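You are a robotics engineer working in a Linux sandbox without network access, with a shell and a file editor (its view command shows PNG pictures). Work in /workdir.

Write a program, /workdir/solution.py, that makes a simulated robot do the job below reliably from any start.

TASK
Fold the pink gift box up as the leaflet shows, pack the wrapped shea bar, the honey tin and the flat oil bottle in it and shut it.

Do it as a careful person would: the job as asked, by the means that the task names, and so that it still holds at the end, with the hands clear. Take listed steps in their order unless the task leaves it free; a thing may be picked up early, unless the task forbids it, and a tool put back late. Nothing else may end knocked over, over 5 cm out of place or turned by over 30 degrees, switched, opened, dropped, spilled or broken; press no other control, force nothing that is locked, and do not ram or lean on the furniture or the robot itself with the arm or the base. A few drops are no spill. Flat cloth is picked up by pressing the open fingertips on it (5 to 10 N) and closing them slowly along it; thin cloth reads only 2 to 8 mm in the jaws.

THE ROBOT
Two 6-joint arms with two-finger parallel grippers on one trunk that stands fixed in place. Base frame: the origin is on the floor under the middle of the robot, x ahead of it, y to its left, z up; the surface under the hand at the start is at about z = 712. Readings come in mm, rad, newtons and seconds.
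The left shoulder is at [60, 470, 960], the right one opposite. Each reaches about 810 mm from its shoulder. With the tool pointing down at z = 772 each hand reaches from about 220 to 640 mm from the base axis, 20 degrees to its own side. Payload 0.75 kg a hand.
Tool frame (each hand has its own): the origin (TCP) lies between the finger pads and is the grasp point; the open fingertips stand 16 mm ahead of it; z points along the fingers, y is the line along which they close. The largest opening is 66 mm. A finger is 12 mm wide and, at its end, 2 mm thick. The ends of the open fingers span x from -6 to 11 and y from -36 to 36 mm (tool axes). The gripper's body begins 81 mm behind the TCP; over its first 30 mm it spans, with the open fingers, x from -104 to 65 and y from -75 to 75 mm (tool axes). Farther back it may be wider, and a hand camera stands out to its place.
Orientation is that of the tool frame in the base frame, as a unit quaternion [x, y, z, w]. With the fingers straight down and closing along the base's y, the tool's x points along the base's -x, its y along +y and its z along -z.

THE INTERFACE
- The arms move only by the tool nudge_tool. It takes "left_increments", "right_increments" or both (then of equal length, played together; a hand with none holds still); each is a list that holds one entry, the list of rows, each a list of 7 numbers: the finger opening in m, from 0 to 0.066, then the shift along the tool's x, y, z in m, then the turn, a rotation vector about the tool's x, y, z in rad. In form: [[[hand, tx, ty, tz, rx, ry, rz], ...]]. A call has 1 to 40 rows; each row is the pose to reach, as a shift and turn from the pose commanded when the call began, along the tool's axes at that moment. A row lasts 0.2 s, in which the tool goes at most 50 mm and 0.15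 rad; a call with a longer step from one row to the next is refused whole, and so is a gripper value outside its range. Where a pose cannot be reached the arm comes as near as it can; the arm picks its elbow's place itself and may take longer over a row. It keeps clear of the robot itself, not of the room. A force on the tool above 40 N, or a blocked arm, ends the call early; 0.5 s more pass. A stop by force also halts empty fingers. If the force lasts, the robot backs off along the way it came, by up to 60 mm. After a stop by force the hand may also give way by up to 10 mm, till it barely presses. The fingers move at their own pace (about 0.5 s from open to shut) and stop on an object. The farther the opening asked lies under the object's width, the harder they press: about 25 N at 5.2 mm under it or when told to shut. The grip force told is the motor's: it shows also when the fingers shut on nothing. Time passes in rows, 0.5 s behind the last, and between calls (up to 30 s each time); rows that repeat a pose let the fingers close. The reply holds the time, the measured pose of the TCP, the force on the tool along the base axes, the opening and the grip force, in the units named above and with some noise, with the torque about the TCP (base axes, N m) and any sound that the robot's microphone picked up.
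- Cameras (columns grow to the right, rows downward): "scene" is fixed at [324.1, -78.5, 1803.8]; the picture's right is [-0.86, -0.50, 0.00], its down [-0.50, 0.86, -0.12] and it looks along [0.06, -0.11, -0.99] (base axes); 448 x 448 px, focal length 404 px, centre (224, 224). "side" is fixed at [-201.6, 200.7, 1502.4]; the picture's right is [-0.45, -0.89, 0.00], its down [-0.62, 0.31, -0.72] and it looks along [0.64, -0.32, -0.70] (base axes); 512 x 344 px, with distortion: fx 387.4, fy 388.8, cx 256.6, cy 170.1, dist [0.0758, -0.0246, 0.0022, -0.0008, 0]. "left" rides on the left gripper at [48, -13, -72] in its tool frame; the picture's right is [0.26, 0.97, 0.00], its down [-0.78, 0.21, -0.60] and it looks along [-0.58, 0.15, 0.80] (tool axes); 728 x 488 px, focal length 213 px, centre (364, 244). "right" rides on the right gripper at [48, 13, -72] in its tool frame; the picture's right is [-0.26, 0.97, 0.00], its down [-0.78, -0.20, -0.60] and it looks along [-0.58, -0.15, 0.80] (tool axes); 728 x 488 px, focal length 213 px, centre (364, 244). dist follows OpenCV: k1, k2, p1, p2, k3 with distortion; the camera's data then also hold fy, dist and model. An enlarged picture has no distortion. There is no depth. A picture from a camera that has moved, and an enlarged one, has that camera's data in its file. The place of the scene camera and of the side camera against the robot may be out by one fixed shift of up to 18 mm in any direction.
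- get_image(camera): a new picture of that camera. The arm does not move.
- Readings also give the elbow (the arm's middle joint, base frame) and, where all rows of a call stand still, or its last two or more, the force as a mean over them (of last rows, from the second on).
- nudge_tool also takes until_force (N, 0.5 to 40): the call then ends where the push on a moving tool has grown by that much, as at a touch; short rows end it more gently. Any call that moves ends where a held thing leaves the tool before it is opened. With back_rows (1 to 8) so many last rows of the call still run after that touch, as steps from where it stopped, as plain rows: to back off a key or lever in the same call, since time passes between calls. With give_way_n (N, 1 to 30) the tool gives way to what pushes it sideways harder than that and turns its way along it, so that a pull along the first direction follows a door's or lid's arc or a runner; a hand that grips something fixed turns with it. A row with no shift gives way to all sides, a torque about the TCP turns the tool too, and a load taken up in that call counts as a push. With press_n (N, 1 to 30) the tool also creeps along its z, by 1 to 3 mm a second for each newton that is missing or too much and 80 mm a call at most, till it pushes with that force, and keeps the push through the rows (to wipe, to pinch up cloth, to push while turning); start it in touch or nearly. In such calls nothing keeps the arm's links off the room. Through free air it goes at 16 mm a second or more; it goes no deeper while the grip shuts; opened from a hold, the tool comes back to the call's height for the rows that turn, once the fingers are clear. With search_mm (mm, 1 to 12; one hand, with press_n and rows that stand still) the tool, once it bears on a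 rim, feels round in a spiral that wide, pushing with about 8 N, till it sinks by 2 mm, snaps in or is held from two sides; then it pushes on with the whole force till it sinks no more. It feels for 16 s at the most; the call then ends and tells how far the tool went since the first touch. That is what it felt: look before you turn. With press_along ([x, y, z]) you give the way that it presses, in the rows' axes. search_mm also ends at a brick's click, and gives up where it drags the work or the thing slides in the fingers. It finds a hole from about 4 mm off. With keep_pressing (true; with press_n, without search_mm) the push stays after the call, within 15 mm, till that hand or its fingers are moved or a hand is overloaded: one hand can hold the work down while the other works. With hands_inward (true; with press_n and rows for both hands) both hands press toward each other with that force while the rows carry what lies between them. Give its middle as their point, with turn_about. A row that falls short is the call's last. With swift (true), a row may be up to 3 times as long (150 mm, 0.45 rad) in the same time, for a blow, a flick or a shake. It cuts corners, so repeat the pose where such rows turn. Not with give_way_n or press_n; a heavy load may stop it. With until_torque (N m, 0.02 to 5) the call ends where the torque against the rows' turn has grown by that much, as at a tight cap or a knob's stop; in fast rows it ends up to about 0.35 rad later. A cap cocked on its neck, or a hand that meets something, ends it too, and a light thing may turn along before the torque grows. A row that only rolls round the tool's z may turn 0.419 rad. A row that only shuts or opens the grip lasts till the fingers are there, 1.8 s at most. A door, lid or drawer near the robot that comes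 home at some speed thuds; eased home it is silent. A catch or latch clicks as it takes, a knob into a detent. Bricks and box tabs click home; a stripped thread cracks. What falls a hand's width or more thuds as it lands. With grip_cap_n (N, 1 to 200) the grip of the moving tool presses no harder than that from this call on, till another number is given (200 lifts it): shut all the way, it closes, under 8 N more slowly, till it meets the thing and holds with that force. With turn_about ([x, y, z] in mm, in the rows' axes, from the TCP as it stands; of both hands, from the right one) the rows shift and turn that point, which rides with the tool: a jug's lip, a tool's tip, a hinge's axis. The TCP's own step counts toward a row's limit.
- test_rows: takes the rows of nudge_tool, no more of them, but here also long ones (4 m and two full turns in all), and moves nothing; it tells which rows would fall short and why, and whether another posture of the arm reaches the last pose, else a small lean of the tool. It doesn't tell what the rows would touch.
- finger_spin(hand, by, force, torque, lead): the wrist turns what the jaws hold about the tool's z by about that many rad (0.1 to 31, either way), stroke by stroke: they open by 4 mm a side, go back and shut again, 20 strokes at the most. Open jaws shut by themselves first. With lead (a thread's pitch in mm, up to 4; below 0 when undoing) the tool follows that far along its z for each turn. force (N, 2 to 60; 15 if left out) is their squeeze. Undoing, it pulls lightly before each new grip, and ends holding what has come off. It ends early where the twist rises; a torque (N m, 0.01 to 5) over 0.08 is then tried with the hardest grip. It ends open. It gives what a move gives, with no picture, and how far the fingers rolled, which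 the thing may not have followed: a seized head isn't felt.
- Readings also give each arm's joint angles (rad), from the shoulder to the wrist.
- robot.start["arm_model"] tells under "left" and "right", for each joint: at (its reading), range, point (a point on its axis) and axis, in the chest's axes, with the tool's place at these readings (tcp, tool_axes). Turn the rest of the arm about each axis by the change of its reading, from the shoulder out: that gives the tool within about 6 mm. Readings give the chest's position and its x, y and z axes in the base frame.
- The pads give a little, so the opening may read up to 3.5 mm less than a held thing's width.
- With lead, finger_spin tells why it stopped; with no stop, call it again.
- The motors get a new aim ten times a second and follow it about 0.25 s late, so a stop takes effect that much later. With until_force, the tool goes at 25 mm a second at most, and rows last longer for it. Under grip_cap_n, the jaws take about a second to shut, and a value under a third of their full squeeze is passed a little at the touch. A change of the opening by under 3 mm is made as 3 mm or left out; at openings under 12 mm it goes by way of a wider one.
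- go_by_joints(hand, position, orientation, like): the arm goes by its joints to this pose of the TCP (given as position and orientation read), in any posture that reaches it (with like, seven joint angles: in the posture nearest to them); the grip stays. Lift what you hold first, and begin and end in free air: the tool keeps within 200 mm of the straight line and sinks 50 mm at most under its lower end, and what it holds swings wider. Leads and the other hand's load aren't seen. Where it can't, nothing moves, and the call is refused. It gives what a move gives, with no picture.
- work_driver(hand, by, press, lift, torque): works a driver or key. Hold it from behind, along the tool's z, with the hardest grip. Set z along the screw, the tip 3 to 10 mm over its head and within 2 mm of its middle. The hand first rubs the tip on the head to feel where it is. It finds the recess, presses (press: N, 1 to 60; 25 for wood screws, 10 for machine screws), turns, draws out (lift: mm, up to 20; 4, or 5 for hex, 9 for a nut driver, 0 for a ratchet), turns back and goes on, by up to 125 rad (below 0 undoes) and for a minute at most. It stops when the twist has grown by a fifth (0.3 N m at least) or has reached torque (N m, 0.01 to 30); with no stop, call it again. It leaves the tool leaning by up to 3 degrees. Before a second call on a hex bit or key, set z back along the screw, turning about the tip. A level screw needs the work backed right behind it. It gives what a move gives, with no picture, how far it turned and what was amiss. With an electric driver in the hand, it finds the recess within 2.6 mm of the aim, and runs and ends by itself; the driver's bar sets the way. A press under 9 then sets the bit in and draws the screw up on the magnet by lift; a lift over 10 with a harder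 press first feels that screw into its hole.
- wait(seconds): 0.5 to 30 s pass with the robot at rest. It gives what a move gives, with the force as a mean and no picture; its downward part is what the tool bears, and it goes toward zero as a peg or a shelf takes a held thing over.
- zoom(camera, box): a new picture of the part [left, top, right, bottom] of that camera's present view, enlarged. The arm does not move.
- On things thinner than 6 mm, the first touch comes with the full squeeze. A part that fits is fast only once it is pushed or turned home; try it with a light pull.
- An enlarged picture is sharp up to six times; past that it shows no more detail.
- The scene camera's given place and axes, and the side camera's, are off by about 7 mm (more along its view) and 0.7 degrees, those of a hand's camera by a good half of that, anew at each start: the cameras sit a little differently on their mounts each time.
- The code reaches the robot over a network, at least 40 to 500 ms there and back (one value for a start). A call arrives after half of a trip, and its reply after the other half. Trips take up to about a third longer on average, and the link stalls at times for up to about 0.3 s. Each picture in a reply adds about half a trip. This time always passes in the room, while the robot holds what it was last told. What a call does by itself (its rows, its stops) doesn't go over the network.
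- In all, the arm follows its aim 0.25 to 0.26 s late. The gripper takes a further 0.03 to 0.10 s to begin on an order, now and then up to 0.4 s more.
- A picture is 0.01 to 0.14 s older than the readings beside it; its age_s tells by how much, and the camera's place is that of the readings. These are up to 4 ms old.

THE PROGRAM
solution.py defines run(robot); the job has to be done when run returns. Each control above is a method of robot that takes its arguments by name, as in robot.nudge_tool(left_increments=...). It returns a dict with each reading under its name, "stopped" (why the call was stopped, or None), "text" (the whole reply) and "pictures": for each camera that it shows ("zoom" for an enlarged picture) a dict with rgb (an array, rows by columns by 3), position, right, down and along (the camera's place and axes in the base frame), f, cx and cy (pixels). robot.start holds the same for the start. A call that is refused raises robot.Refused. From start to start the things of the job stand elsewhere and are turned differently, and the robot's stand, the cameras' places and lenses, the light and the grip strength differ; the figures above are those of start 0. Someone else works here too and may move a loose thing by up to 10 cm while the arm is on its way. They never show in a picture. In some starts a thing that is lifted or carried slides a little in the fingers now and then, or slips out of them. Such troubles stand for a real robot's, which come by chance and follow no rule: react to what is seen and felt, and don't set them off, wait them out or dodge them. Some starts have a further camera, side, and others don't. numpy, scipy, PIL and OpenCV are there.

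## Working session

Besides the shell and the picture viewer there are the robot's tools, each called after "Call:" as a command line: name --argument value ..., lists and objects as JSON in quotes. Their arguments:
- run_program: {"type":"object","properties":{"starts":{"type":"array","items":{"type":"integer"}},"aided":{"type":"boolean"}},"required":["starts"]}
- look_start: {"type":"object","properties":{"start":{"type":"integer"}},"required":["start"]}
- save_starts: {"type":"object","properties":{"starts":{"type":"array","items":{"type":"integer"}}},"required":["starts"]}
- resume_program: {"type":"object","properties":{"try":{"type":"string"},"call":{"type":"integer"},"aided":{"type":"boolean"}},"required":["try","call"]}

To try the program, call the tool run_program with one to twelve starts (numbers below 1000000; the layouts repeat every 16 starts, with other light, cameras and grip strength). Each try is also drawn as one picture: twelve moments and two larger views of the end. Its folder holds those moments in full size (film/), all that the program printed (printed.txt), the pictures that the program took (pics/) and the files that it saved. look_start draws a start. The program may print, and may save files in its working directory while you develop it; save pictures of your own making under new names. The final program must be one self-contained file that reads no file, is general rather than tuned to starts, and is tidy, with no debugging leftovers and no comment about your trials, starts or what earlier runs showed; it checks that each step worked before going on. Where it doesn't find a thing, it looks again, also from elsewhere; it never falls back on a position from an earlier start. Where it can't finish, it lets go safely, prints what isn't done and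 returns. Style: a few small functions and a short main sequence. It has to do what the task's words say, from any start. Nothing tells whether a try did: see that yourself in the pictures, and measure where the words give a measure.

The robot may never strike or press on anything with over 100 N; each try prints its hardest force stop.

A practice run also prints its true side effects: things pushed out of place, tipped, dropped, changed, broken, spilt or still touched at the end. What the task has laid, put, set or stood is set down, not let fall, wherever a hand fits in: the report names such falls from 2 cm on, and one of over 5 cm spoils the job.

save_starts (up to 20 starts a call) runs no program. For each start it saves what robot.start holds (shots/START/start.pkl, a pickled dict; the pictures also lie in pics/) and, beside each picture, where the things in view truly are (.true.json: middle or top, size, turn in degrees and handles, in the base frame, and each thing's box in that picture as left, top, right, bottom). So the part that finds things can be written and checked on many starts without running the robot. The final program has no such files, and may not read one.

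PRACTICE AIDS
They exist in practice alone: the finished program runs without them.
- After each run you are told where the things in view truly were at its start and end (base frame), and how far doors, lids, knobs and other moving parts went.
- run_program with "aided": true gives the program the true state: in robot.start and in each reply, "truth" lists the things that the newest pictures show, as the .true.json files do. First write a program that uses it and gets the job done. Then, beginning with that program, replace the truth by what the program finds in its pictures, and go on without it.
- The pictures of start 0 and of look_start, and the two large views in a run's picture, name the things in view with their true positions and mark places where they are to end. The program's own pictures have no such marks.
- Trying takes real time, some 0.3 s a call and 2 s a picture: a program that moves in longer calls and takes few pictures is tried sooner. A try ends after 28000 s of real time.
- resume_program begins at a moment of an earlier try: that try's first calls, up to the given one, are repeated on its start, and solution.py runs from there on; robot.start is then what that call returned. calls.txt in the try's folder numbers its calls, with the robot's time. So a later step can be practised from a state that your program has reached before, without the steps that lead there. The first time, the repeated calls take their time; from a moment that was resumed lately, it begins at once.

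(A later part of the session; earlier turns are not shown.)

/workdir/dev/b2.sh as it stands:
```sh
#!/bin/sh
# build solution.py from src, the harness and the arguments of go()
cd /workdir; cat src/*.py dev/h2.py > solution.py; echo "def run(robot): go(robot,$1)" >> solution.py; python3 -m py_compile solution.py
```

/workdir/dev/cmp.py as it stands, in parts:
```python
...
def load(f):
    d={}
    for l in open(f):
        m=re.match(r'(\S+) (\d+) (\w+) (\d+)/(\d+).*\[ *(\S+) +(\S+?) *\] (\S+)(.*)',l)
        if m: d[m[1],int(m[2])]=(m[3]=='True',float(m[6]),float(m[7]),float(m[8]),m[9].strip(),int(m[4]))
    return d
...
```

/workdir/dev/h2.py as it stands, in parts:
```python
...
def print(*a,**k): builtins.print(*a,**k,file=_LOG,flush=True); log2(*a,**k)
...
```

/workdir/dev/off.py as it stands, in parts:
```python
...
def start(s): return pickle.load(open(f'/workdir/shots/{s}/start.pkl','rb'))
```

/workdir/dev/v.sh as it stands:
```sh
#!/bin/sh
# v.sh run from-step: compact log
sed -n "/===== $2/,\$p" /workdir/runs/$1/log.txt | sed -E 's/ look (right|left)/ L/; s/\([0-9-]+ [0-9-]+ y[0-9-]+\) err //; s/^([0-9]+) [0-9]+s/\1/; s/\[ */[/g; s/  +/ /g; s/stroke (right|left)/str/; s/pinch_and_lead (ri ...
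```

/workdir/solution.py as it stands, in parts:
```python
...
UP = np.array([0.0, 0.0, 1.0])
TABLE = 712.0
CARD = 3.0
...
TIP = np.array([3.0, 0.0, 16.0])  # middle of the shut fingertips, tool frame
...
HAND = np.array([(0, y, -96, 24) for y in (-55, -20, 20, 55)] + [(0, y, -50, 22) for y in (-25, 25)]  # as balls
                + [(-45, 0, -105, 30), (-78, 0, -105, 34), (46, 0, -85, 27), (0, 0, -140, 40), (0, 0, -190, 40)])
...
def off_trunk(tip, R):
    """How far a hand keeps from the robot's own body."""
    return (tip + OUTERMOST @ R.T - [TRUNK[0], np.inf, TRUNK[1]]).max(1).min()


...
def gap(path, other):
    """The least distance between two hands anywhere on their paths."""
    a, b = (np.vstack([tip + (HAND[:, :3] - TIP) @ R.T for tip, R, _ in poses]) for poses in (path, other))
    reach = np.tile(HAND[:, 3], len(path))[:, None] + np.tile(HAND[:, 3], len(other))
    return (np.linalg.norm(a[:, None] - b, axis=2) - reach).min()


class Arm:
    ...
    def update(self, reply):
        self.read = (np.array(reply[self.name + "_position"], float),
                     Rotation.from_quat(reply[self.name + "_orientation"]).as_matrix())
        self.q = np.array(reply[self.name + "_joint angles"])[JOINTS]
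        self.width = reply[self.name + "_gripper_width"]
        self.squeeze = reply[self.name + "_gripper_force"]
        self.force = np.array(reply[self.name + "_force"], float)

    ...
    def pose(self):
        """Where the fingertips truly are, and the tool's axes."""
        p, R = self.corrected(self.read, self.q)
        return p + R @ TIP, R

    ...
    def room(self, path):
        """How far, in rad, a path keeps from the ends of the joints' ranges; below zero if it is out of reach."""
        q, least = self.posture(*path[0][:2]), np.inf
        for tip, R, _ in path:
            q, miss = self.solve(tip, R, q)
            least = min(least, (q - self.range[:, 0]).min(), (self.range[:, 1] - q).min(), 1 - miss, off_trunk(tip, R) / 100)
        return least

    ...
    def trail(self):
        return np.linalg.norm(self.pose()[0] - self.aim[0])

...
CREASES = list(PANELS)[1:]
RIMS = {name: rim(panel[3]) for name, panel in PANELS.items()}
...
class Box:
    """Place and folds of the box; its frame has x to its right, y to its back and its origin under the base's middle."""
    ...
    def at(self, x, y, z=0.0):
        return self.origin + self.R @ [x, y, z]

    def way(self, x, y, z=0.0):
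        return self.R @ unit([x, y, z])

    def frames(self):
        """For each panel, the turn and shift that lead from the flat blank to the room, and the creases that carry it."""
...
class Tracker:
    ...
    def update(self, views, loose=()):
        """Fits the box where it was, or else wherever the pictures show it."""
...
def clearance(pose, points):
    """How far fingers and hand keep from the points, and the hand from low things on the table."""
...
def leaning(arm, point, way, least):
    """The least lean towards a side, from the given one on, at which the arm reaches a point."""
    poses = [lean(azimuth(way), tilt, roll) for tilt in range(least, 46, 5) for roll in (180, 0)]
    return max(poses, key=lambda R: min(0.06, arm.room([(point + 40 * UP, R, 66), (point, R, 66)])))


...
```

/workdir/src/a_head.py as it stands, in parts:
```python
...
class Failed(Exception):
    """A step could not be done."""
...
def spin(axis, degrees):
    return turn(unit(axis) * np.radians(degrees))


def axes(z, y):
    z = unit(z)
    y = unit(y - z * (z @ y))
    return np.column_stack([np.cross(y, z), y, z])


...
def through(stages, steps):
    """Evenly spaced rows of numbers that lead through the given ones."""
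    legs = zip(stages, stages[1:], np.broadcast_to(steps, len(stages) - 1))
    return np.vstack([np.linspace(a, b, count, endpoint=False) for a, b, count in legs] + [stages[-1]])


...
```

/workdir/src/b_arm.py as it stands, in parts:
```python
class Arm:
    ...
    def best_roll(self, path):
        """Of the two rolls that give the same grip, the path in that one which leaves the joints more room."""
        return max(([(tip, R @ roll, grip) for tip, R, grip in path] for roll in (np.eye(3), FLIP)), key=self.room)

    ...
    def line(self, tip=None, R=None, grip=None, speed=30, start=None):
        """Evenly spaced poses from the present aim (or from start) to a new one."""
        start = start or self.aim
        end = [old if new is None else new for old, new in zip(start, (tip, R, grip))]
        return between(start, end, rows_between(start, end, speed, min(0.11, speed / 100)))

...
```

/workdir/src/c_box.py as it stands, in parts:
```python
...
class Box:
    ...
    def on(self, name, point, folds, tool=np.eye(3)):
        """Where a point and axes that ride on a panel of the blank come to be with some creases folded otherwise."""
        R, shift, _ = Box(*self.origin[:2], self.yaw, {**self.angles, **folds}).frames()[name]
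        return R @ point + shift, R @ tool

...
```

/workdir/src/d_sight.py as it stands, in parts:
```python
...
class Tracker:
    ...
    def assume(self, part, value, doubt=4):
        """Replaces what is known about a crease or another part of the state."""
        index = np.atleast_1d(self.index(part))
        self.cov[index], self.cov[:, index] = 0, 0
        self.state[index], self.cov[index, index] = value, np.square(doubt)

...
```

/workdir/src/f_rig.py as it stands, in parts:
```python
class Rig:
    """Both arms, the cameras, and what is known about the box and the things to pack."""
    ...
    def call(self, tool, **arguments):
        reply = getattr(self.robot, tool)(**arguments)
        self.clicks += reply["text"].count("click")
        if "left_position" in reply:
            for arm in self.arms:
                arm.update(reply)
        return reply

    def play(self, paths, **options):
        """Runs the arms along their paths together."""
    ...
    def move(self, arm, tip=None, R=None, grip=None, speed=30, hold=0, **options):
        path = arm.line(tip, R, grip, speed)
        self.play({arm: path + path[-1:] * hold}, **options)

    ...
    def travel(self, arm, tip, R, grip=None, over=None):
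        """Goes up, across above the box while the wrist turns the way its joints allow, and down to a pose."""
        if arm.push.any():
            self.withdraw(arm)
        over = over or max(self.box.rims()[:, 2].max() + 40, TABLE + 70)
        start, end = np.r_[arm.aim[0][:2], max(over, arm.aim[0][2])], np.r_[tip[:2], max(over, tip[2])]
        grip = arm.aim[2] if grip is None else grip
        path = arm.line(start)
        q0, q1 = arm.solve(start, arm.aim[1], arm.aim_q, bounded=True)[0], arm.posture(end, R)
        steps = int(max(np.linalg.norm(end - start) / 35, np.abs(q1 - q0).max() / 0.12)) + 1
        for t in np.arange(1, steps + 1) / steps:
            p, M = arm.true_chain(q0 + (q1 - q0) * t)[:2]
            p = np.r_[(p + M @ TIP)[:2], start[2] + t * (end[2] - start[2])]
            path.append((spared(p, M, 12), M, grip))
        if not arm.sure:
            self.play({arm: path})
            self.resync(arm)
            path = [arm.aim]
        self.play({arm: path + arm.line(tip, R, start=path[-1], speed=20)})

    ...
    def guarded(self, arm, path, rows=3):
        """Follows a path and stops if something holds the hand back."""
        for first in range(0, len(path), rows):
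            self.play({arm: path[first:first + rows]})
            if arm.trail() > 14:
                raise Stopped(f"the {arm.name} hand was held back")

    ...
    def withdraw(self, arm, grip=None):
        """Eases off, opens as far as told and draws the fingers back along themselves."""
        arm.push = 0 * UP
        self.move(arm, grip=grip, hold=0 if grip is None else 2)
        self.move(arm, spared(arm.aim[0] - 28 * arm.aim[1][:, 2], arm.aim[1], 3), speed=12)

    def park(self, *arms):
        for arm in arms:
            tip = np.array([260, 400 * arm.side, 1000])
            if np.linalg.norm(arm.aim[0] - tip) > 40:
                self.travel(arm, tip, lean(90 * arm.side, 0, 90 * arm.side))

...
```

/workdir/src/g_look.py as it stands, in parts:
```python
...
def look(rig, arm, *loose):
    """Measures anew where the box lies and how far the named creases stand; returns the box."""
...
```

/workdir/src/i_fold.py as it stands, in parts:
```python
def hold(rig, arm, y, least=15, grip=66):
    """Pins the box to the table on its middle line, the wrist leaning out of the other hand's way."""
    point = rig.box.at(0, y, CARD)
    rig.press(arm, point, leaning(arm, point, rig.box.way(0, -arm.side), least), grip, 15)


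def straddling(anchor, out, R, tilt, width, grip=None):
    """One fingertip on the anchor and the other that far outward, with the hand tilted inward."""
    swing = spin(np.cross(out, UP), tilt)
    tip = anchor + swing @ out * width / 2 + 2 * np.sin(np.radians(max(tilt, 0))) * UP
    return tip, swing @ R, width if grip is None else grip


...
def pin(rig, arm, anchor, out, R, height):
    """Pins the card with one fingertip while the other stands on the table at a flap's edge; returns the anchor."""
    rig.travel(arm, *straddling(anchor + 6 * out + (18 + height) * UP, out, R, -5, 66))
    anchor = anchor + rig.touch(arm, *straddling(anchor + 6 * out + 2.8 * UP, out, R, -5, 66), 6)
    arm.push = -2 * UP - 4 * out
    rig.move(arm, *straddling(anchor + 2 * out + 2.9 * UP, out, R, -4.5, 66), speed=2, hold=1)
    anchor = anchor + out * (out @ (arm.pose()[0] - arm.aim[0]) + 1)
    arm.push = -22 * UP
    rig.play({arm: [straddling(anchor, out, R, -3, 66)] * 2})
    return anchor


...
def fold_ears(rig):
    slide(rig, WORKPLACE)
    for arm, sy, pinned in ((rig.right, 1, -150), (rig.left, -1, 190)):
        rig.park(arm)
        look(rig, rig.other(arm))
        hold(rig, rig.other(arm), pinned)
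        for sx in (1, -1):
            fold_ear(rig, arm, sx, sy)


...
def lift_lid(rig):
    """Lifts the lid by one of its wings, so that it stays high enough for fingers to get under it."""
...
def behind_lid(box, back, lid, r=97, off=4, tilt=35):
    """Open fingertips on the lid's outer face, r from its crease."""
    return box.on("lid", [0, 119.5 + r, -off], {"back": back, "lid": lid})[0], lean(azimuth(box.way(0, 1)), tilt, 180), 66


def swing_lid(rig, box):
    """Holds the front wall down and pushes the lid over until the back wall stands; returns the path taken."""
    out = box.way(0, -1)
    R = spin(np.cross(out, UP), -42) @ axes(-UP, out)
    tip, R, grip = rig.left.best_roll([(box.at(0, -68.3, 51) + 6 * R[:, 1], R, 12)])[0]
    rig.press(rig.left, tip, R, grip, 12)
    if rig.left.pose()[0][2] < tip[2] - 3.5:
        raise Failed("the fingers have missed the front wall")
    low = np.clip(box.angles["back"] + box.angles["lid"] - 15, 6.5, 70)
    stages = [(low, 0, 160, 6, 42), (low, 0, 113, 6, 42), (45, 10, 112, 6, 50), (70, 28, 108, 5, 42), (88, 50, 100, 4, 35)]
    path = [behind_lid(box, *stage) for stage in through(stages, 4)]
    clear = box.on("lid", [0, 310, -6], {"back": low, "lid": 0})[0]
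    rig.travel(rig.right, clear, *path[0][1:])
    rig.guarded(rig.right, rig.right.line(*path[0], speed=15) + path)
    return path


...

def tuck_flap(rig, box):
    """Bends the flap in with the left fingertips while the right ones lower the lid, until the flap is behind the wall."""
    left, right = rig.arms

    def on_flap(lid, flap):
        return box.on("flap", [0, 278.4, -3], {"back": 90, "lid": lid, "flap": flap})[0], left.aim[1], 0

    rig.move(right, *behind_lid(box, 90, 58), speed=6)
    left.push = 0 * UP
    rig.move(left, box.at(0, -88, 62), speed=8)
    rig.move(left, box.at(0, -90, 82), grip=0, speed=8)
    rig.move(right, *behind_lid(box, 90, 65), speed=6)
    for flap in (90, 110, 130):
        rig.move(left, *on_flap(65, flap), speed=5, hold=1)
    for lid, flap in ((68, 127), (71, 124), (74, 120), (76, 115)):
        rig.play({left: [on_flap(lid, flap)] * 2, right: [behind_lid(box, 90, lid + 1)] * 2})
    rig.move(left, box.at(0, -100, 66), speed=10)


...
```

```bash
cd /workdir && awk '$1>=714 && $1<=752' runs/078_start21/log2.txt | cut -c1-170 | head -60
```

```text
715 R 1858s travel/pin [-97.1 200.9  19.4] e [-0.7  0.9  1. ] F [1 0 1] w 66.0 0N 
716 R 1859s touch/pin [-94.8 201.8   7.7] e [ 1.6  1.8 -2.2] F [-4 -2  2] w 66.0 0N 
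717 R 1861s touch/pin [-96.2 200.7   4.1] e [0.2 0.7 1.2] F [-3 -2 12] w 65.7 0N LID=2
718 R 1862s pin/stroke [-90.3 201.6   3.9] e [-1.9  1.6  0.1] F [ 5  3 -2] w 66.0 0N 
719 R 1864s pin/stroke [-90.8 201.6   2.2] e [-1.5  1.6 -0.2] F [ 2  0 26] w 65.7 0N LID=0
720 R 1867s stroke/fold_flap [-78.4 201.3  16.4] e [ 2.5  1.3 -2.9] F [ 4  2 12] w 48.4 0N LW=5
721 R 1868s release/stroke [-79.2 198.7  21.4] e [-1.9 -1.3  2.1] F [ 1  2 -1] w 48.2 0N LID=2
722 R 1870s release/stroke [-84.  199.8  26.9] e [ 0.9 -0.2 -0.5] F [ 0  0 -2] w 65.8 0N LID=3
723 R 1871s release/stroke [-73.2 200.1  67.5] e [-0.2  0.1 -0.7] F [ 2  2 -3] w 65.8 0N LID=4
714 1871s stroke right LW 0 
724 R 1875s travel/view_of [ 56.4 154.8 265.7] e [ 1.4 -1.8  1.7] F [ 1  0 -2] w 16.6 0N 
726 R 1884s travel/view_of [-133.9  227.7  190.3] e [-1.   2.7 -0.7] F [-8 -2  0] w 0.0 0N 
723 1884s look right LW (384 -15 y181) err [-1.3  0.6] 0.7 LW=4/5
728 R 1893s travel/pin [-96.7 199.8  21.8] e [-0.4 -0.2  0.7] F [1 1 1] w 66.0 0N 
729 R 1894s touch/pin [-95.5 200.7   9.6] e [ 0.8  0.7 -0.3] F [ 0 -1  0] w 66.0 0N 
730 R 1896s touch/pin [-94.9 201.1   4. ] e [1.4 1.1 1.1] F [-6 -3 12] w 65.5 0N LID=2
731 R 1898s pin/stroke [-88.2 200.2   4.3] e [0.  0.2 0.6] F [ 5  2 -2] w 66.0 0N 
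732 R 1899s pin/stroke [-88.3 200.4   2.4] e [-1.   0.4  0. ] F [ 2  0 25] w 65.7 0N LID=0
733 R 1903s stroke/fold_flap [-78.5 205.8  17.3] e [-0.   5.8 -1.7] F [8 1 8] w 48.2 4N (383 -17 713 y178 t0) LW=49
734 R 1905s release/stroke [-90.8 198.4  37.3] e [-15.5  -1.6  18.1] F [ 1  0 -2] w 48.6 0N (383 -18 713 y178 t0) LID=4 LW=25
735 R 1906s release/stroke [-97.9 198.3  44.1] e [-15.   -1.7  16.8] F [ 0  0 -3] w 65.7 0N 
736 R 1908s release/stroke [-86.  198.3  85.4] e [-15.1  -1.7  17.2] F [ 3  2 -1] w 65.7 0N 
727 1907s stroke right LW 4 
737 R 1913s travel/view_of [ 48.5 158.5 278.7] e [-6.4  1.8 13.7] F [ 1  1 -1] w 0.0 0N 
739 R 1922s travel/view_of [-143.   229.9  210.8] e [-10.1   5.2  18.8] F [-8 -2 -2] w 0.0 0N 
736 1921s look right LW (382 -17 y178) err [-0.8  0.4] 0.2 LW=27/25
741 R 1931s travel/pin [-108.   198.7   53.4] e [-15.9  -1.3  17.5] F [2 0 0] w 66.0 0N 
742 R 1932s touch/pin [-106.4  198.2   26.4] e [-14.2  -1.8  16.5] F [-3 -1  0] w 66.0 0N 
743 R 1933s touch/pin [-105.5  199.4   13.7] e [-13.4  -0.6  10.8] F [0 0 1] w 66.0 0N 
744 R 1936s pin/stroke [-99.2 197.9  29.1] e [-15.   -2.1  15.7] F [ 4  3 -2] w 66.0 0N 
745 R 1937s pin/stroke [-98.9 205.9   3.9] e [-0.6  5.9 -8.2] F [-3 -2  2] w 66.0 0N (383 -18 714 y178 t0) LID=1
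746 R 1940s stroke/fold_flap [-87.2 209.2  20.2] e [ 0.2  9.2 -7.4] F [ 3  2 -3] w 42.0 0N (382 -19 714 y176 t0) LID=3 LW=26
747 R 1941s close_over/stroke [-82.6 208.8  17.9] e [-1.7  8.8 -6. ] F [ 2  2 -1] w 33.0 0N 
749 R 1945s release/stroke [-92.9 198.2  41.1] e [-14.7  -1.8  16.8] F [ 0 -1 -3] w 30.0 0N LID=4
750 R 1948s release/stroke [-108.4  198.4   55.7] e [-14.6  -1.6  16.8] F [-1 -1 -2] w 65.9 0N 
751 R 1949s release/stroke [-95.9 198.6  96.1] e [-14.1  -1.4  16.4] F [ 2  2 -1] w 65.9 0N 
740 1949s stroke right LW 27 
752 R 1953s travel/view_of [ 50.2 152.4 283.2] e [-6.7 -0.6 10.6] F [ 0  0 -1] w 17.8 0N 
751 1961s look right LW (381 -18 y177) err [-0.9  0.7] 0.6 LW=27/26
```

```bash
cd /workdir && sed -n '725,745p' runs/078_start21/calls.txt | cut -c1-260; ls runs/078_start21 | head -20
```

```text
725 1875.5 s get_image
726 1884.0 s nudge_tool
727 1884.3 s get_image
728 1893.4 s nudge_tool
729 1894.5 s nudge_tool
730 1896.0 s nudge_tool
731 1897.7 s nudge_tool
732 1898.9 s nudge_tool
733 1902.8 s nudge_tool
734 1904.6 s nudge_tool
735 1906.3 s nudge_tool
736 1907.8 s nudge_tool
737 1912.6 s nudge_tool
738 1912.9 s get_image
739 1921.7 s nudge_tool
740 1922.0 s get_image
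741 1930.7 s nudge_tool
742 1932.0 s nudge_tool
743 1933.4 s nudge_tool
744 1935.5 s nudge_tool
745 1936.9 s nudge_tool
calls.txt
film
film.png
log.txt
log2.txt
looks.pkl
pics
printed.txt
solution.py
start.pkl
states.pkl
```

```bash
cd /workdir && grep -rhoE "(left|right) joints allow.{0,200}" runs/*/log*.txt runs/*/printed.txt 2>/dev/null | sort | uniq -c | sort -rn | head -5; grep -hE "TEXT" runs/07[0-9]_*/log.txt runs/06[0-9]_*/log.txt | sed -E 's/TEXT [0-9]+//; s/[0-9]+/N/g' | sort | uniq -c | sort -rn | cut -c1-260 | head -20; python3 -c "
import pickle
d=pickle.load(open('runs/078_start21/start.pkl','rb')); print(d['text'][:1500])"
```

```text
      1 right joints allow a turn about the tool's z of: [2.793, -3.142]
      1 right joints allow a turn about the tool's z of: [2.094, -3.84]
     19     ["right hand out of reach, approached as far as the arm can: row N (row N: the arm would meet the robot's body; short by N.N mm and N.N rad)"]
      9     ['heard: click, click']
      2     ["left hand out of reach, approached as far as the arm can: row N (row N: the arm would meet the robot's body; short by N.N mm and N.N rad)"]
clock: 0.0
left_position: [322.2, 144.8, 1040.7]
left_orientation: [0.002, 1.0, 0.008, -0.007]
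left_force: [0.2, 0.4, -0.5]
left_ft_torque: [-0.04, 0.04, -0.03]
left_gripper_width: 66.0
left_gripper_force: 0.0
left_joint angles: [0.892, 0.215, 0.0, 1.354, 0.002, 1.593, 0.887]
left_elbow: [137.3, 375.0, 1240.1]
right_position: [363.2, -204.3, 975.1]
right_orientation: [-0.002, 1.0, -0.007, -0.008]
right_force: [-0.2, -0.1, -1.0]
right_ft_torque: [0.01, 0.02, -0.01]
right_gripper_width: 66.0
right_gripper_force: 0.0
right_joint angles: [0.719, 0.19, 0.0, 1.611, 0.0, 1.363, 0.714]
right_elbow: [147.0, -393.9, 1243.0]
chest position: [-0.2, -0.2, 960.1]
chest axes: [[1.0, 0.0, 0.0], [0.0, 1.0, 0.0], [0.0, 0.0, 1.0]]
```

```bash
cd /workdir && python3 - <<'E'
import sys; sys.path.insert(0,'dev'); from ed import *
sub('src/i_fold.py','''    arm.push = -2 * UP - 4 * out
    rig.move(arm, *straddling(anchor + 2 * out + 2.9 * UP, out, R, -4.5, 66), speed=2, hold=1)
    anchor = anchor + out * (out @ (arm.pose()[0] - arm.aim[0]) + 1)
''','''    arm.push = -2 * UP
    rig.move(arm, *straddling(anchor - 2 * out + 2.2 * UP, out, R, -4.5, 66), speed=2, hold=1)
    anchor = anchor + out * (out @ (arm.pose()[0] - arm.aim[0]) - 3)
''')
sub('src/f_rig.py','''        if not arm.sure:
            self.play({arm: path})''','''        if not arm.sure or arm.trail() > 7:
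            self.play({arm: path})''')
E
grep -n "def pin" -A12 runs/078_start21/solution.py | head -14
cat src/*.py > /tmp/sol.py; cat > /tmp/t1.py <<'E'
import pickle,sys; sys.path.insert(0,'/tmp')
from sol import *
np.set_printoptions(precision=2,suppress=True)
class B: start=pickle.load(open('/workdir/runs/078_start23/start.pkl','rb'))
g=Rig(B)
for place in [(380,-12,180),(370,-25,174),(390,0,186)]:
    ang=dict.fromkeys(CREASES,89.); ang.update(back=20,lid=0,flap=72)
    box=Box(*place,ang)
    for y,least in ((-10,35),(-15,30),(-20,35)):
        pt=box.at(0,y,CARD); R=leaning(g.left,pt,box.way(0,-1),least)
        balls=pt+(HAND[:,:3]-TIP)@R.T
        out=[]
        for b,l in ((90,24),(92,30),(95,35),(95,45)):
            bb=Box(*place,{**ang,'back':b,'lid':l}); fr=bb.frames()
            rims=np.vstack([RIMS[n][:,:3]@fr[n][0].T+fr[n][1] for n in ('lid','flap',('wing',1),('wing',-1))])
            out.append((np.linalg.norm(balls[:,None]-rims,axis=2)-HAND[:,3:]).min())
        print(place,y,least,'room %.2f'%g.left.room([(pt,R,66)]),'x-axis',R[:,0]@box.R,np.array(out),'wall',clearance((pt,R,66),bb.rims()[abs(bb.rims()[:,2]-TABLE-50)<4]).round(1))
    for st in [(6.5,0,113,6,42),(45,8,90,6,50),(70,14,62,5,45),(90,24,42,4,40),(45,10,112,6,50)]:
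        p=behind_lid(box,*st); print('   ',st,p[0],'room %.2f trunk %.0f'%(g.right.room([p]),off_trunk(*p[:2])),'gap %.0f'%gap([p],[(pt,R,66)]))
E
python3 /tmp/t1.py
```

```text
1093:def pin(rig, arm, anchor, out, R, height):
1094-    """Pins the card with one fingertip while the other stands on the table at a flap's edge; returns the anchor."""
1095-    rig.travel(arm, *straddling(anchor + 6 * out + (18 + height) * UP, out, R, -5, 66))
1096-    anchor = anchor + rig.touch(arm, *straddling(anchor + 6 * out + 2.8 * UP, out, R, -5, 66), 6)
1097-    arm.push = -2 * UP
1098-    rig.move(arm, *straddling(anchor - 2 * out + 2.2 * UP, out, R, -4.5, 66), speed=3, hold=1)
1099-    anchor = anchor + out * (out @ (arm.pose()[0] - arm.aim[0]) - 3)
1100-    arm.push = -22 * UP
1101-    rig.play({arm: [straddling(anchor, out, R, -3, 66)] * 2})
1102-    return anchor
1103-
1104-
1105-def close_over(rig, arm, anchor, out, R, tilt, last, seconds):
--
(380, -12, 180) -10 35 room 0.26 x-axis [-0.    0.82  0.57] [29.64 15.38  5.32 -4.02] wall -15.6
(380, -12, 180) -15 30 room 0.29 x-axis [-0.    0.87  0.5 ] [27.58 15.01 -1.41 -9.72] wall -12.3
(380, -12, 180) -20 35 room 0.26 x-axis [-0.    0.82  0.57] [31.95 14.52  1.69 -1.36] wall -18.5
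    (6.5, 0, 113, 6, 42) [ 380.   -244.14  725.75] room 0.50 trunk 125 gap 257
    (45, 8, 90, 6, 50) [ 380.   -176.43  815.64] room 0.58 trunk 125 gap 214
    (70, 14, 62, 5, 45) [ 380.   -111.44  819.65] room 0.44 trunk 125 gap 148
    (90, 24, 42, 4, 40) [380.   -70.17 801.4 ] room 0.36 trunk 125 gap 101
    (45, 10, 112, 6, 50) [ 380.   -186.63  835.67] room 0.61 trunk 125 gap 227
(370, -25, 174) -10 35 room 0.29 x-axis [-0.    0.82  0.57] [29.64 15.38  5.32 -4.02] wall -15.6
(370, -25, 174) -15 30 room 0.29 x-axis [-0.    0.87  0.5 ] [27.58 15.01 -1.41 -9.72] wall -12.3
(370, -25, 174) -20 35 room 0.30 x-axis [-0.    0.82  0.57] [31.95 14.52  1.69 -1.36] wall -18.5
    (6.5, 0, 113, 6, 42) [ 345.73 -255.87  725.75] room 0.46 trunk 83 gap 257
    (45, 8, 90, 6, 50) [ 352.81 -188.52  815.64] room 0.52 trunk 89 gap 214
    (70, 14, 62, 5, 45) [ 359.61 -123.89  819.65] room 0.35 trunk 96 gap 148
    (90, 24, 42, 4, 40) [363.92 -82.85 801.4 ] room 0.26 trunk 101 gap 101
    (45, 10, 112, 6, 50) [ 351.75 -198.67  835.67] room 0.53 trunk 88 gap 227
(390, 0, 186) -10 35 room 0.19 x-axis [-0.    0.82  0.57] [29.64 15.38  5.32 -4.02] wall -15.6
(390, 0, 186) -15 30 room 0.22 x-axis [-0.    0.87  0.5 ] [27.58 15.01 -1.41 -9.72] wall -12.3
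(390, 0, 186) -20 35 room 0.19 x-axis [-0.    0.82  0.57] [31.95 14.52  1.69 -1.36] wall -18.5
    (6.5, 0, 113, 6, 42) [ 414.27 -230.87  725.75] room 0.47 trunk 165 gap 257
    (45, 8, 90, 6, 50) [ 407.19 -163.52  815.64] room 0.65 trunk 159 gap 214
    (70, 14, 62, 5, 45) [400.39 -98.89 819.65] room 0.55 trunk 152 gap 148
    (90, 24, 42, 4, 40) [396.08 -57.85 801.4 ] room 0.47 trunk 147 gap 101
    (45, 10, 112, 6, 50) [ 408.25 -173.67  835.67] room 0.70 trunk 160 gap 227
```

```bash
cd /workdir && python3 - <<'E'
import sys; sys.path.insert(0,'dev'); from ed import *
sub('src/i_fold.py','speed=2, hold=1)\n    anchor = anchor + out','speed=3, hold=1)\n    anchor = anchor + out')
cut('src/i_fold.py','def swing_lid(','def tuck_flap(','''def swing_lid(rig, box, *stages):
    """Reaches under the lid with the right hand and pushes it up through the stages; returns the path taken."""
    low = np.clip(box.angles["back"] + box.angles["lid"] - 15, 6.5, 70)
    path = [behind_lid(box, *stage) for stage in through([(low, 0, 160, 6, 42), (low, 0, 113, 6, 42), *stages], 4)]
    clear = box.on("lid", [0, 310, -6], {"back": low, "lid": 0})[0]
    rig.travel(rig.right, clear, *path[0][1:])
    rig.guarded(rig.right, rig.right.line(*path[0], speed=15) + path)
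    return path


def raise_back(rig):
    if not rig.left.push.any():
        look(rig, rig.left)
        hold(rig, rig.left, 0)
    lift_lid(rig)
    path = swing_lid(rig, rig.box, (45, 5, 85, 6, 50), (70, 7, 45, 5, 52), (92, 8, 15, 4, 48))
    rig.call("wait", seconds=3)
    rig.play({rig.right: path[::-1]})
    rig.withdraw(rig.right)
    rig.tracker.assume("back", 40)
    if look(rig, rig.right, "back", "lid").angles["back"] < 25:
        raise Failed("the back wall has not taken its crease")


def brace_front(rig, box):
    """Sets the left fingertips against the front wall, so that the box cannot slide away from a push on its lid."""
    out = box.way(0, -1)
    tip, R, grip = rig.left.best_roll([(box.at(0, -73, 38), spin(np.cross(out, UP), -42) @ axes(-UP, out), 0)])[0]
    rig.travel(rig.left, tip + 15 * out, R, grip)
    rig.move(rig.left, tip, speed=3, hold=1)


''')
sub('src/i_fold.py','''    left.push = 0 * UP
    rig.move(left, box.at(0, -88, 62), speed=8)
    rig.move(left, box.at(0, -90, 82), grip=0, speed=8)
''','''    rig.move(left, box.at(0, -88, 55), speed=8)
    rig.move(left, box.at(0, -90, 82), speed=8)
''')
sub('src/i_fold.py','''        swing_lid(rig, box)
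        tuck_flap(rig, box)
''','''        rig.park(arm)
        box = look(rig, rig.left)
        brace_front(rig, box)
        swing_lid(rig, box, (45, 10, 112, 6, 50), (70, 28, 108, 5, 42), (88, 50, 100, 4, 35))
        tuck_flap(rig, box)
''')
E
grep -n "=====" runs/078_start2[134]/log.txt | cut -c1-60; dev/b2.sh "frm=('078_start23',710),step=7,until=9,tries=1"
```

```text
runs/078_start21/log.txt:1:===== 0 calibrate call 0 0s real 
runs/078_start21/log.txt:2:===== 1 clear_the_way call 34 114
runs/078_start21/log.txt:10:===== 2 fetch_blank call 65 195s
runs/078_start21/log.txt:46:===== 3 fold_sides call 286 728s
runs/078_start21/log.txt:65:===== 4 fold_ears call 411 1057s
runs/078_start21/log.txt:85:===== 5 lock_front call 509 1393
runs/078_start21/log.txt:104:===== 6 crease_lid call 642 168
runs/078_start21/log.txt:154:===== 7 raise_back call 985 257
runs/078_start21/log.txt:166:===== 8 pack call 1065 2820s re
runs/078_start21/log.txt:180:===== 9 shut_lid call 1124 2971
runs/078_start21/log.txt:185:===== end call 1170 3111s real 
runs/078_start23/log.txt:1:===== 0 calibrate call 0 0s real 
runs/078_start23/log.txt:2:===== 1 clear_the_way call 33 101
runs/078_start23/log.txt:10:===== 2 fetch_blank call 66 181s
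runs/078_start23/log.txt:22:===== 3 fold_sides call 128 327s
runs/078_start23/log.txt:43:===== 4 fold_ears call 266 692s 
runs/078_start23/log.txt:63:===== 5 lock_front call 364 998s
runs/078_start23/log.txt:84:===== 6 crease_lid call 508 1286
runs/078_start23/log.txt:114:===== 7 raise_back call 710 177
runs/078_start23/log.txt:120:===== 8 pack call 753 1908s rea
runs/078_start23/log.txt:134:===== 9 shut_lid call 811 2052s
runs/078_start23/log.txt:139:===== end call 854 2165s real 1
runs/078_start24/log.txt:1:===== 0 calibrate call 0 0s real 
runs/078_start24/log.txt:2:===== 1 clear_the_way call 33 106
runs/078_start24/log.txt:10:===== 2 fetch_blank call 64 179s
runs/078_start24/log.txt:22:===== 3 fold_sides call 127 357s
runs/078_start24/log.txt:43:===== 4 fold_ears call 266 729s 
runs/078_start24/log.txt:63:===== 5 lock_front call 362 1030
runs/078_start24/log.txt:112:===== 6 crease_lid call 691 175
runs/078_start24/log.txt:138:===== 7 raise_back call 866 219
runs/078_start24/log.txt:144:===== 8 pack call 909 2341s rea
runs/078_start24/log.txt:158:===== 9 shut_lid call 965 2473s
runs/078_start24/log.txt:163:===== end call 1008 2591s real 
```

Call:
resume_program --try "078_start23" --call 710 --aided true

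```text
start 23: the program ran to its end; ended at 2173 s after 141 calls; force stops 0; side effects: none; picture: runs/081_start23/film.png
truly, at the start (base frame, mm): pink gift box middle [376.0, -154.0, 713.0], turned 150.0 degrees; wrapped shea bar middle [459.0, 73.0, 722.0], turned -83.0 degrees; pink gift box inside top [376.0, -156.0, 715.0], turned 150.0 degrees; honey tin middle [310.0, 98.0, 722.0], turned -124.0 degrees; flat oil bottle middle [548.0, 136.0, 721.0], turned 79.0 degrees; pink gift box left side middle [472.0, -210.0, 713.0], turned to 0.0 degrees (shut 90.0, open 0.0); pink gift box left back ear middle [424.0, -292.0, 713.0], turned to 0.0 degrees (shut 90.0, open 0.0); pink gift box back wall middle [328.0, -237.0, 713.0], turned to -0.0 degrees (shut 90.0, open 0.0); pink gift box left front ear middle [521.0, -126.0, 713.0], turned to -0.0 degrees (shut 90.0, open 0.0); blue dish middle [346.0, 220.0, 719.0], turned 0.0 degrees; pink gift box front wall middle [425.0, -72.0, 713.0], turned to -0.0 degrees (shut 90.0, open 0.0); pink gift box wall top middle [438.0, -48.0, 713.0], turned to -0.0 degrees (shut 90.0, open 0.0); pink gift box left lid wing middle [368.0, -368.0, 713.0], turned to 0.0 degrees (shut 90.0, open 0.0); pink gift box right front ear middle [330.0, -15.0, 713.0], turned to -0.0 degrees (shut 90.0, open 0.0); pink gift box right side middle [281.0, -99.0, 713.0], turned to 0.0 degrees (shut 90.0, open 0.0); pink gift box lid middle [283.0, -315.0, 713.0], turned to -0.0 degrees (shut 90.0, open 0.0)
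truly, at the end (base frame, mm): pink gift box middle [377.0, -23.0, 713.0], turned 177.0 degrees; wrapped shea bar middle [335.0, -47.0, 725.0], turned -90.0 degrees; pink gift box inside top [376.0, -25.0, 715.0], turned 177.0 degrees; honey tin middle [373.0, 4.0, 725.0], turned -66.0 degrees; flat oil bottle middle [417.0, -57.0, 724.0], turned -4.0 degrees; beeswax candle middle [246.0, 335.0, 732.0], turned 0.0 degrees; red candle cup middle [246.0, 415.0, 727.0], turned 0.0 degrees; white bowl middle [406.0, 350.0, 744.0], turned 0.0 degrees; copper spoon middle [246.0, 558.0, 720.0], turned 90.0 degrees; warmer base middle [396.0, 540.0, 722.0], turned -90.0 degrees; blue dish middle [346.0, 220.0, 719.0], turned 0.0 degrees; leaflet middle [422.0, -653.0, 845.0], turned -169.0 degrees; pink gift box right back ear middle [313.0, -88.0, 738.0], turned to 89.5 degrees (shut 90.0, open 0.0); pink gift box back wall middle [373.0, -95.0, 738.0], turned to 88.9 degrees (shut 90.0, open 0.0); pink gift box right front ear middle [323.0, 48.0, 738.0], turned to 89.6 degrees (shut 90.0, open 0.0); pink gift box wall top middle [380.0, 45.0, 762.0], turned to 86.7 degrees (shut 90.0, open 0.0)
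truly, parts that move: pink gift box left side turns from 90 (shut) to 0 (open) degrees: 0 at the start, 0 to 138.4 on the way, 89.3 at the end; pink gift box left back ear turns from 90 (shut) to 0 (open) degrees: 0 at the start, -8 to 136.1 on the way, 89.5 at the end; pink gift box back wall turns from 90 (shut) to 0 (open) degrees: -0 at the start, -0.4 to 90.5 on the way, 88.9 at the end; pink gift box left front ear turns from 90 (shut) to 0 (open) degrees: -0 at the start, -8 to 135.3 on the way, 89.6 at the end; pink gift box front wall turns from 90 (shut) to 0 (open) degrees: -0 at the start, -0.3 to 90.6 on the way, 89.4 at the end; pink gift box wall top turns from 90 (shut) to 0 (open) degrees: -0 at the start, -0.6 to 89.9 on the way, 86.7 at the end; pink gift box left lid wing turns from 90 (shut) to 0 (open) degrees: 0 at the start, 0 to 162.2 on the way, 87.9 at the end; pink gift box right front ear turns from 90 (shut) to 0 (open) degrees: -0 at the start, -17.9 to 135 on the way, 89.6 at the end
```

```bash
cd /workdir && dev/v.sh 081_start23 7 200; grep -E "swing_lid|raise_back|brace|tuck|shut_lid" runs/081_start23/log2.txt | cut -c1-170
```

```text
===== 7 raise_back call 710 1773s real 733s (380 -22 713 y177 t0) LS=89 RS=89 LFE=90 RFE=90 LBE=84 RBE=83 FW=89 WT=87 IW=92 FLAP=76 LW=88 RW=90
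710 L BW [1.2 8.6] 0.3 BW=-0/0; 716 pinch 30 20 ; 722 L BW [0.6 8. ] 0.6 BW=22/21; 728 swing_lid (380 -22 713 y177 t0) LS=89 RS=89 LFE=90 RFE=90 LBE=90 RBE=90 FW=89 WT=87 IW=92 BW=90 LID=6 FLAP=76 LW=88 RW=90; 740 L BW LID [0.2 10. ] 1.1 BW=41/43 LID=2/0; 
===== 8 pack call 745 1889s real 785s (380 -22 713 y177 t0) LS=89 RS=89 LFE=90 RFE=90 LBE=85 RBE=85 FW=89 WT=87 IW=92 BW=43 FLAP=76 LW=88 RW=90
745 find_items tin s0.81 [507 213 722][0 15] t0 bottle s0.73 [548 136 721][-3 13] t0 bar s0.75 [581 237 722][0 15] t0; 751 L [-1.5 8.7] 1.1; 753 take left bottle bottle s0.58 [548 134 721][-7 14] t0 w35.3; 758 set_down left bottle bottle s0.58 [419 -56 724] t0 w43.3; 767 find_items tin s0.81 [507 213 722][0 12] t0 bottle s0.57 [419 -56 724][0 10] t0 bar s0.74 [581 237 722][0 12] t0; 769 L [-1.9 8.9] 0.8; 771 take left tin tin s0.77 [508 212 722][-5 12] t0 w49.6; 776 set_down left tin tin s0.77 [376 4 725] t0 w57.6; 785 find_items tin s0.86 [376 4 725][1 9] t0 bottle s0.58 [419 -56 724][0 9] t0 bar s0.76 [581 237 722][0 11] t0; 788 L [-1.7 8.9] 0.8; 790 take left bar bar s0.66 [581 236 722][-3 11] t0 w39.4; 795 set_down left bar bar s0.66 [334 -47 725] t0 w47.3; 804 find_items tin s0.81 [373 4 725][2 8] t0 bottle s0.58 [416 -56 724][1 8] t0 bar s0.75 [334 -47 725][2 8] t0; 
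===== 9 shut_lid call 807 2048s real 844s (376 -22 713 y177 t0) LS=89 RS=89 LFE=90 RFE=90 LBE=85 RBE=85 FW=89 WT=87 IW=92 BW=42 FLAP=76 LW=88 RW=90
807 L BW LID [0.4 9.6] 0.4 BW=42/42 LID=0/0; 812 L [-1.3 9.4] 0.3; 816 swing_lid (376 -24 713 y177 t0) LS=89 RS=89 LFE=90 RFE=90 LBE=85 RBE=85 FW=89 WT=87 IW=92 BW=90 LID=45 FLAP=76 LW=88 RW=90; 825 tuck_flap (377 -23 713 y177 t0) LS=89 RS=89 LFE=90 RFE=90 LBE=85 RBE=85 FW=89 WT=87 IW=92 BW=89 LID=79 FLAP=96 LW=88 RW=90; 846 L BW LID [-0.6 9.9] 0.5 BW=90/89 LID=90/92 RBE=80/90; 
===== end call 851 2173s real 903s (377 -23 713 y177 t0) LS=89 RS=89 LFE=90 RFE=90 LBE=90 RBE=90 FW=89 WT=87 IW=92 BW=89 LID=92 FLAP=88 LW=88 RW=90

===== 7 raise_back call 710 1773s real 733s (380 -22 713 y177 t0) LS=89 RS=89 LFE=90 RFE=90 LBE=84 RBE=83 FW=89 WT=87 IW=92 FLAP=76 LW=88 RW=90
729 R 1853s travel/swing_lid [  1.6 309.7  24.4] e [1.6 0.5 1.9] F [-2  0  2] w 66.0 0N 
730 R 1854s guarded/swing_lid [  1.7 280.1  18.6] e [ 1.7  1.3 -0.5] F [-2 -1  2] w 66.0 0N 
731 R 1855s guarded/swing_lid [  3.3 256.1  14.8] e [ 3.3  0.6 -1.6] F [0 0 2] w 66.0 0N 
732 R 1857s guarded/swing_lid [  2.3 221.5  39.8] e [ 2.3  1.  -0.9] F [-1 -1 -2] w 66.0 0N 
733 R 1858s guarded/swing_lid [ -0.4 165.3  95.9] e [-0.4  0.6 -0.7] F [-1 -1 -3] w 66.0 0N LID=6
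734 R 1859s guarded/swing_lid [  0.7 120.   91.6] e [ 0.7  3.7 -2.9] F [-2 -2  1] w 66.0 0N BW=62 LID=7
735 R 1861s guarded/swing_lid [ 0.5 87.7 77.5] e [ 0.5  3.3 -1.2] F [-3 -4  2] w 66.0 0N LBE=89 RBE=89 BW=80
736 R 1862s guarded/swing_lid [-1.4 75.8 63.7] e [-1.4  4.5 -1.1] F [-2 -5  2] w 66.0 0N LBE=90 RBE=90 BW=90 LID=6
728 1861s swing_lid  (380 -22 713 y177 t0) LS=89 RS=89 LFE=90 RFE=90 LBE=90 RBE=90 FW=89 WT=87 IW=92 BW=90 LID=6 FLAP=76 LW=88 RW=90
738 R 1870s raise_back/attempt [ -1.5 278.4  20.8] e [-1.5 -0.4  1.8] F [ 2  1 -3] w 66.0 0N LBE=85 RBE=85 BW=43 LID=0
739 R 1871s withdraw/raise_back [ -0.4 278.8  20.9] e [-0.4 -0.   1.8] F [ 2  1 -4] w 66.0 0N 
740 R 1872s withdraw/raise_back [ -0.3 298.5  40.9] e [-0.3  0.9  1. ] F [ 2  1 -4] w 66.0 0N 
===== 9 shut_lid call 807 2048s real 844s (376 -22 713 y177 t0) LS=89 RS=89 LFE=90 RFE=90 LBE=85 RBE=85 FW=89 WT=87 IW=92 BW=42 FLAP=76 LW=88 RW=90
815 L 2076s travel/brace_front [  1.  -88.6  37.9] e [ 1.  -0.6 -0.1] F [-3  2  1] w 0.2 0N 
816 L 2079s brace_front/shut_lid [  1.  -74.6  37.4] e [ 1.  -1.6 -0.6] F [-2  3  1] w 0.2 0N (376 -23 713 y177 t0)
818 R 2091s travel/swing_lid [  0.8 288.9 104.3] e [0.8 1.4 1.4] F [1 0 1] w 65.8 0N (376 -24 713 y177 t0) tin(373 3 725 y-66 t0) bottle(416 -58 724 y-4 t0) bar(335 -48 7
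819 R 2092s guarded/swing_lid [  3.4 261.4  89.6] e [3.4 1.2 0.4] F [-2 -1  1] w 65.8 0N 
820 R 2094s guarded/swing_lid [  2.6 240.8  78.7] e [ 2.6  1.6 -0. ] F [-2  0  1] w 65.8 0N 
821 R 2095s guarded/swing_lid [  2.7 211.   82.5] e [ 2.7  1.3 -1.4] F [-1  0 -3] w 65.8 0N (376 -24 713 y176 t0)
822 R 2096s guarded/swing_lid [  3.1 175.6 122.9] e [ 3.1  1.  -0.7] F [-1  0 -2] w 65.8 0N LID=1
823 R 2097s guarded/swing_lid [  2.  106.  153.8] e [2.  2.7 0.7] F [-3 -3  2] w 65.8 0N LID=4
824 R 2099s guarded/swing_lid [  0.2  40.2 142.9] e [0.2 4.3 0.4] F [-4 -3  1] w 65.8 0N LID=22
825 R 2100s guarded/swing_lid [ -1.4   5.5 121.9] e [-1.4  3.8  2.7] F [-3 -4  2] w 65.8 0N (376 -24 713 y177 t0) BW=90 LID=45 bottle(417 -58 724 y-4 t0)
816 2099s swing_lid  (376 -24 713 y177 t0) LS=89 RS=89 LFE=90 RFE=90 LBE=85 RBE=85 FW=89 WT=87 IW=92 BW=90 LID=45 FLAP=76 LW=88 RW=90
826 R 2101s tuck_flap/shut_lid [ -1.5  -7.2 106. ] e [-1.5  1.3  1.8] F [-2 -3  3] w 65.8 0N LID=57
827 L 2103s tuck_flap/shut_lid [  1.3 -86.4  55.1] e [1.3 1.6 0.1] F [ 3 -2 -4] w 0.2 0N 
828 L 2104s tuck_flap/shut_lid [  0.4 -89.3  83.1] e [0.4 0.7 1.1] F [ 3 -2 -2] w 0.2 0N (377 -24 713 y177 t0)
829 R 2105s tuck_flap/shut_lid [ -1.5 -14.   94.8] e [-1.5  0.6  0.8] F [-2 -4  3] w 65.8 0N LID=65
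830 L 2108s tuck_flap/shut_lid [ -1.4 -64.8  82.2] e [-1.4 -2.3 -1.1] F [-2  5  2] w 0.2 0N FLAP=85 bottle(417 -57 724 y-4 t0)
831 L 2109s tuck_flap/shut_lid [ -2.9 -56.8  79.6] e [-2.9 -2.7 -0.4] F [-2  5  2] w 0.2 0N FLAP=102
832 L 2110s tuck_flap/shut_lid [ -3.4 -48.9  77.8] e [-3.4 -3.9 -1.9] F [-2  5  1] w 0.1 0N BW=89 LID=66 FLAP=118
833 L 2111s tuck_flap/shut_lid [ -2.5 -51.   71.7] e [-2.5 -3.2 -1.5] F [1 0 0] w 0.0 0N BW=90 LID=68 tin(374 3 725 y-66 t0) bottle(417 -58 724 y-4 t0)
833 R 2111s tuck_flap/shut_lid [ -2.4 -18.6  90.5] e [-2.4 -1.   2.6] F [-3 -4  3] w 65.8 0N 
834 L 2112s tuck_flap/shut_lid [ -2.1 -53.2  65.7] e [-2.1 -3.  -1.1] F [2 2 0] w 0.0 0N LID=72 FLAP=116
834 R 2112s tuck_flap/shut_lid [ -2.3 -20.4  85.6] e [-2.3 -0.9  2.4] F [-3 -4  4] w 65.8 0N 
835 L 2114s tuck_flap/shut_lid [ -1.3 -55.9  59.1] e [-1.3 -3.1 -1. ] F [0 1 0] w 0.0 0N LID=75 FLAP=111
835 R 2114s tuck_flap/shut_lid [ -2.3 -21.7  80.4] e [-2.3 -0.6  2. ] F [-3 -4  4] w 65.8 0N 
836 L 2115s tuck_flap/shut_lid [ -1.  -57.9  54.1] e [-1.  -2.6 -1.3] F [0 1 1] w 0.1 0N LID=78 FLAP=106
836 R 2115s tuck_flap/shut_lid [ -2.4 -22.5  76.4] e [-2.4 -0.5  1.3] F [-2 -4  3] w 65.8 0N 
837 L 2117s tuck_flap/shut_lid [  0.3 -98.1  66.2] e [0.3 1.9 0.2] F [ 3 -3 -2] w 0.2 0N (377 -23 713 y177 t0) BW=89 LID=79 FLAP=96 tin(373 4 725 y-66 t0) bottle(417 -57 
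825 2116s tuck_flap  (377 -23 713 y177 t0) LS=89 RS=89 LFE=90 RFE=90 LBE=85 RBE=85 FW=89 WT=87 IW=92 BW=89 LID=79 FLAP=96 LW=88 RW=90
838 R 2118s guarded/shut_lid [ -2.1 -24.3  65. ] e [-2.1  0.2  1.5] F [-2 -4  3] w 65.8 0N LID=86 FLAP=92
839 R 2119s guarded/shut_lid [ -1.7 -26.1  57.3] e [-1.7 -0.7  2.2] F [-2 -3  4] w 65.8 0N LID=91 FLAP=89
840 R 2121s guarded/shut_lid [ -1.7 -26.4  55.3] e [-1.7 -1.   1.9] F [-2 -4  2] w 65.8 0N LID=92 FLAP=88
842 R 2134s shut_lid/attempt [  2.1 -25.2  64.9] e [ 2.1 -0.8  1.4] F [ 3  3 -3] w 65.8 0N 
843 R 2135s withdraw/shut_lid [  2.2 -25.2  65.4] e [ 2.2 -0.8  1.9] F [ 2  3 -2] w 65.8 0N 
844 R 2137s withdraw/shut_lid [ 1.5 -9.6 88.3] e [ 1.5 -1.2  1.9] F [ 3  3 -2] w 65.8 0N 
```

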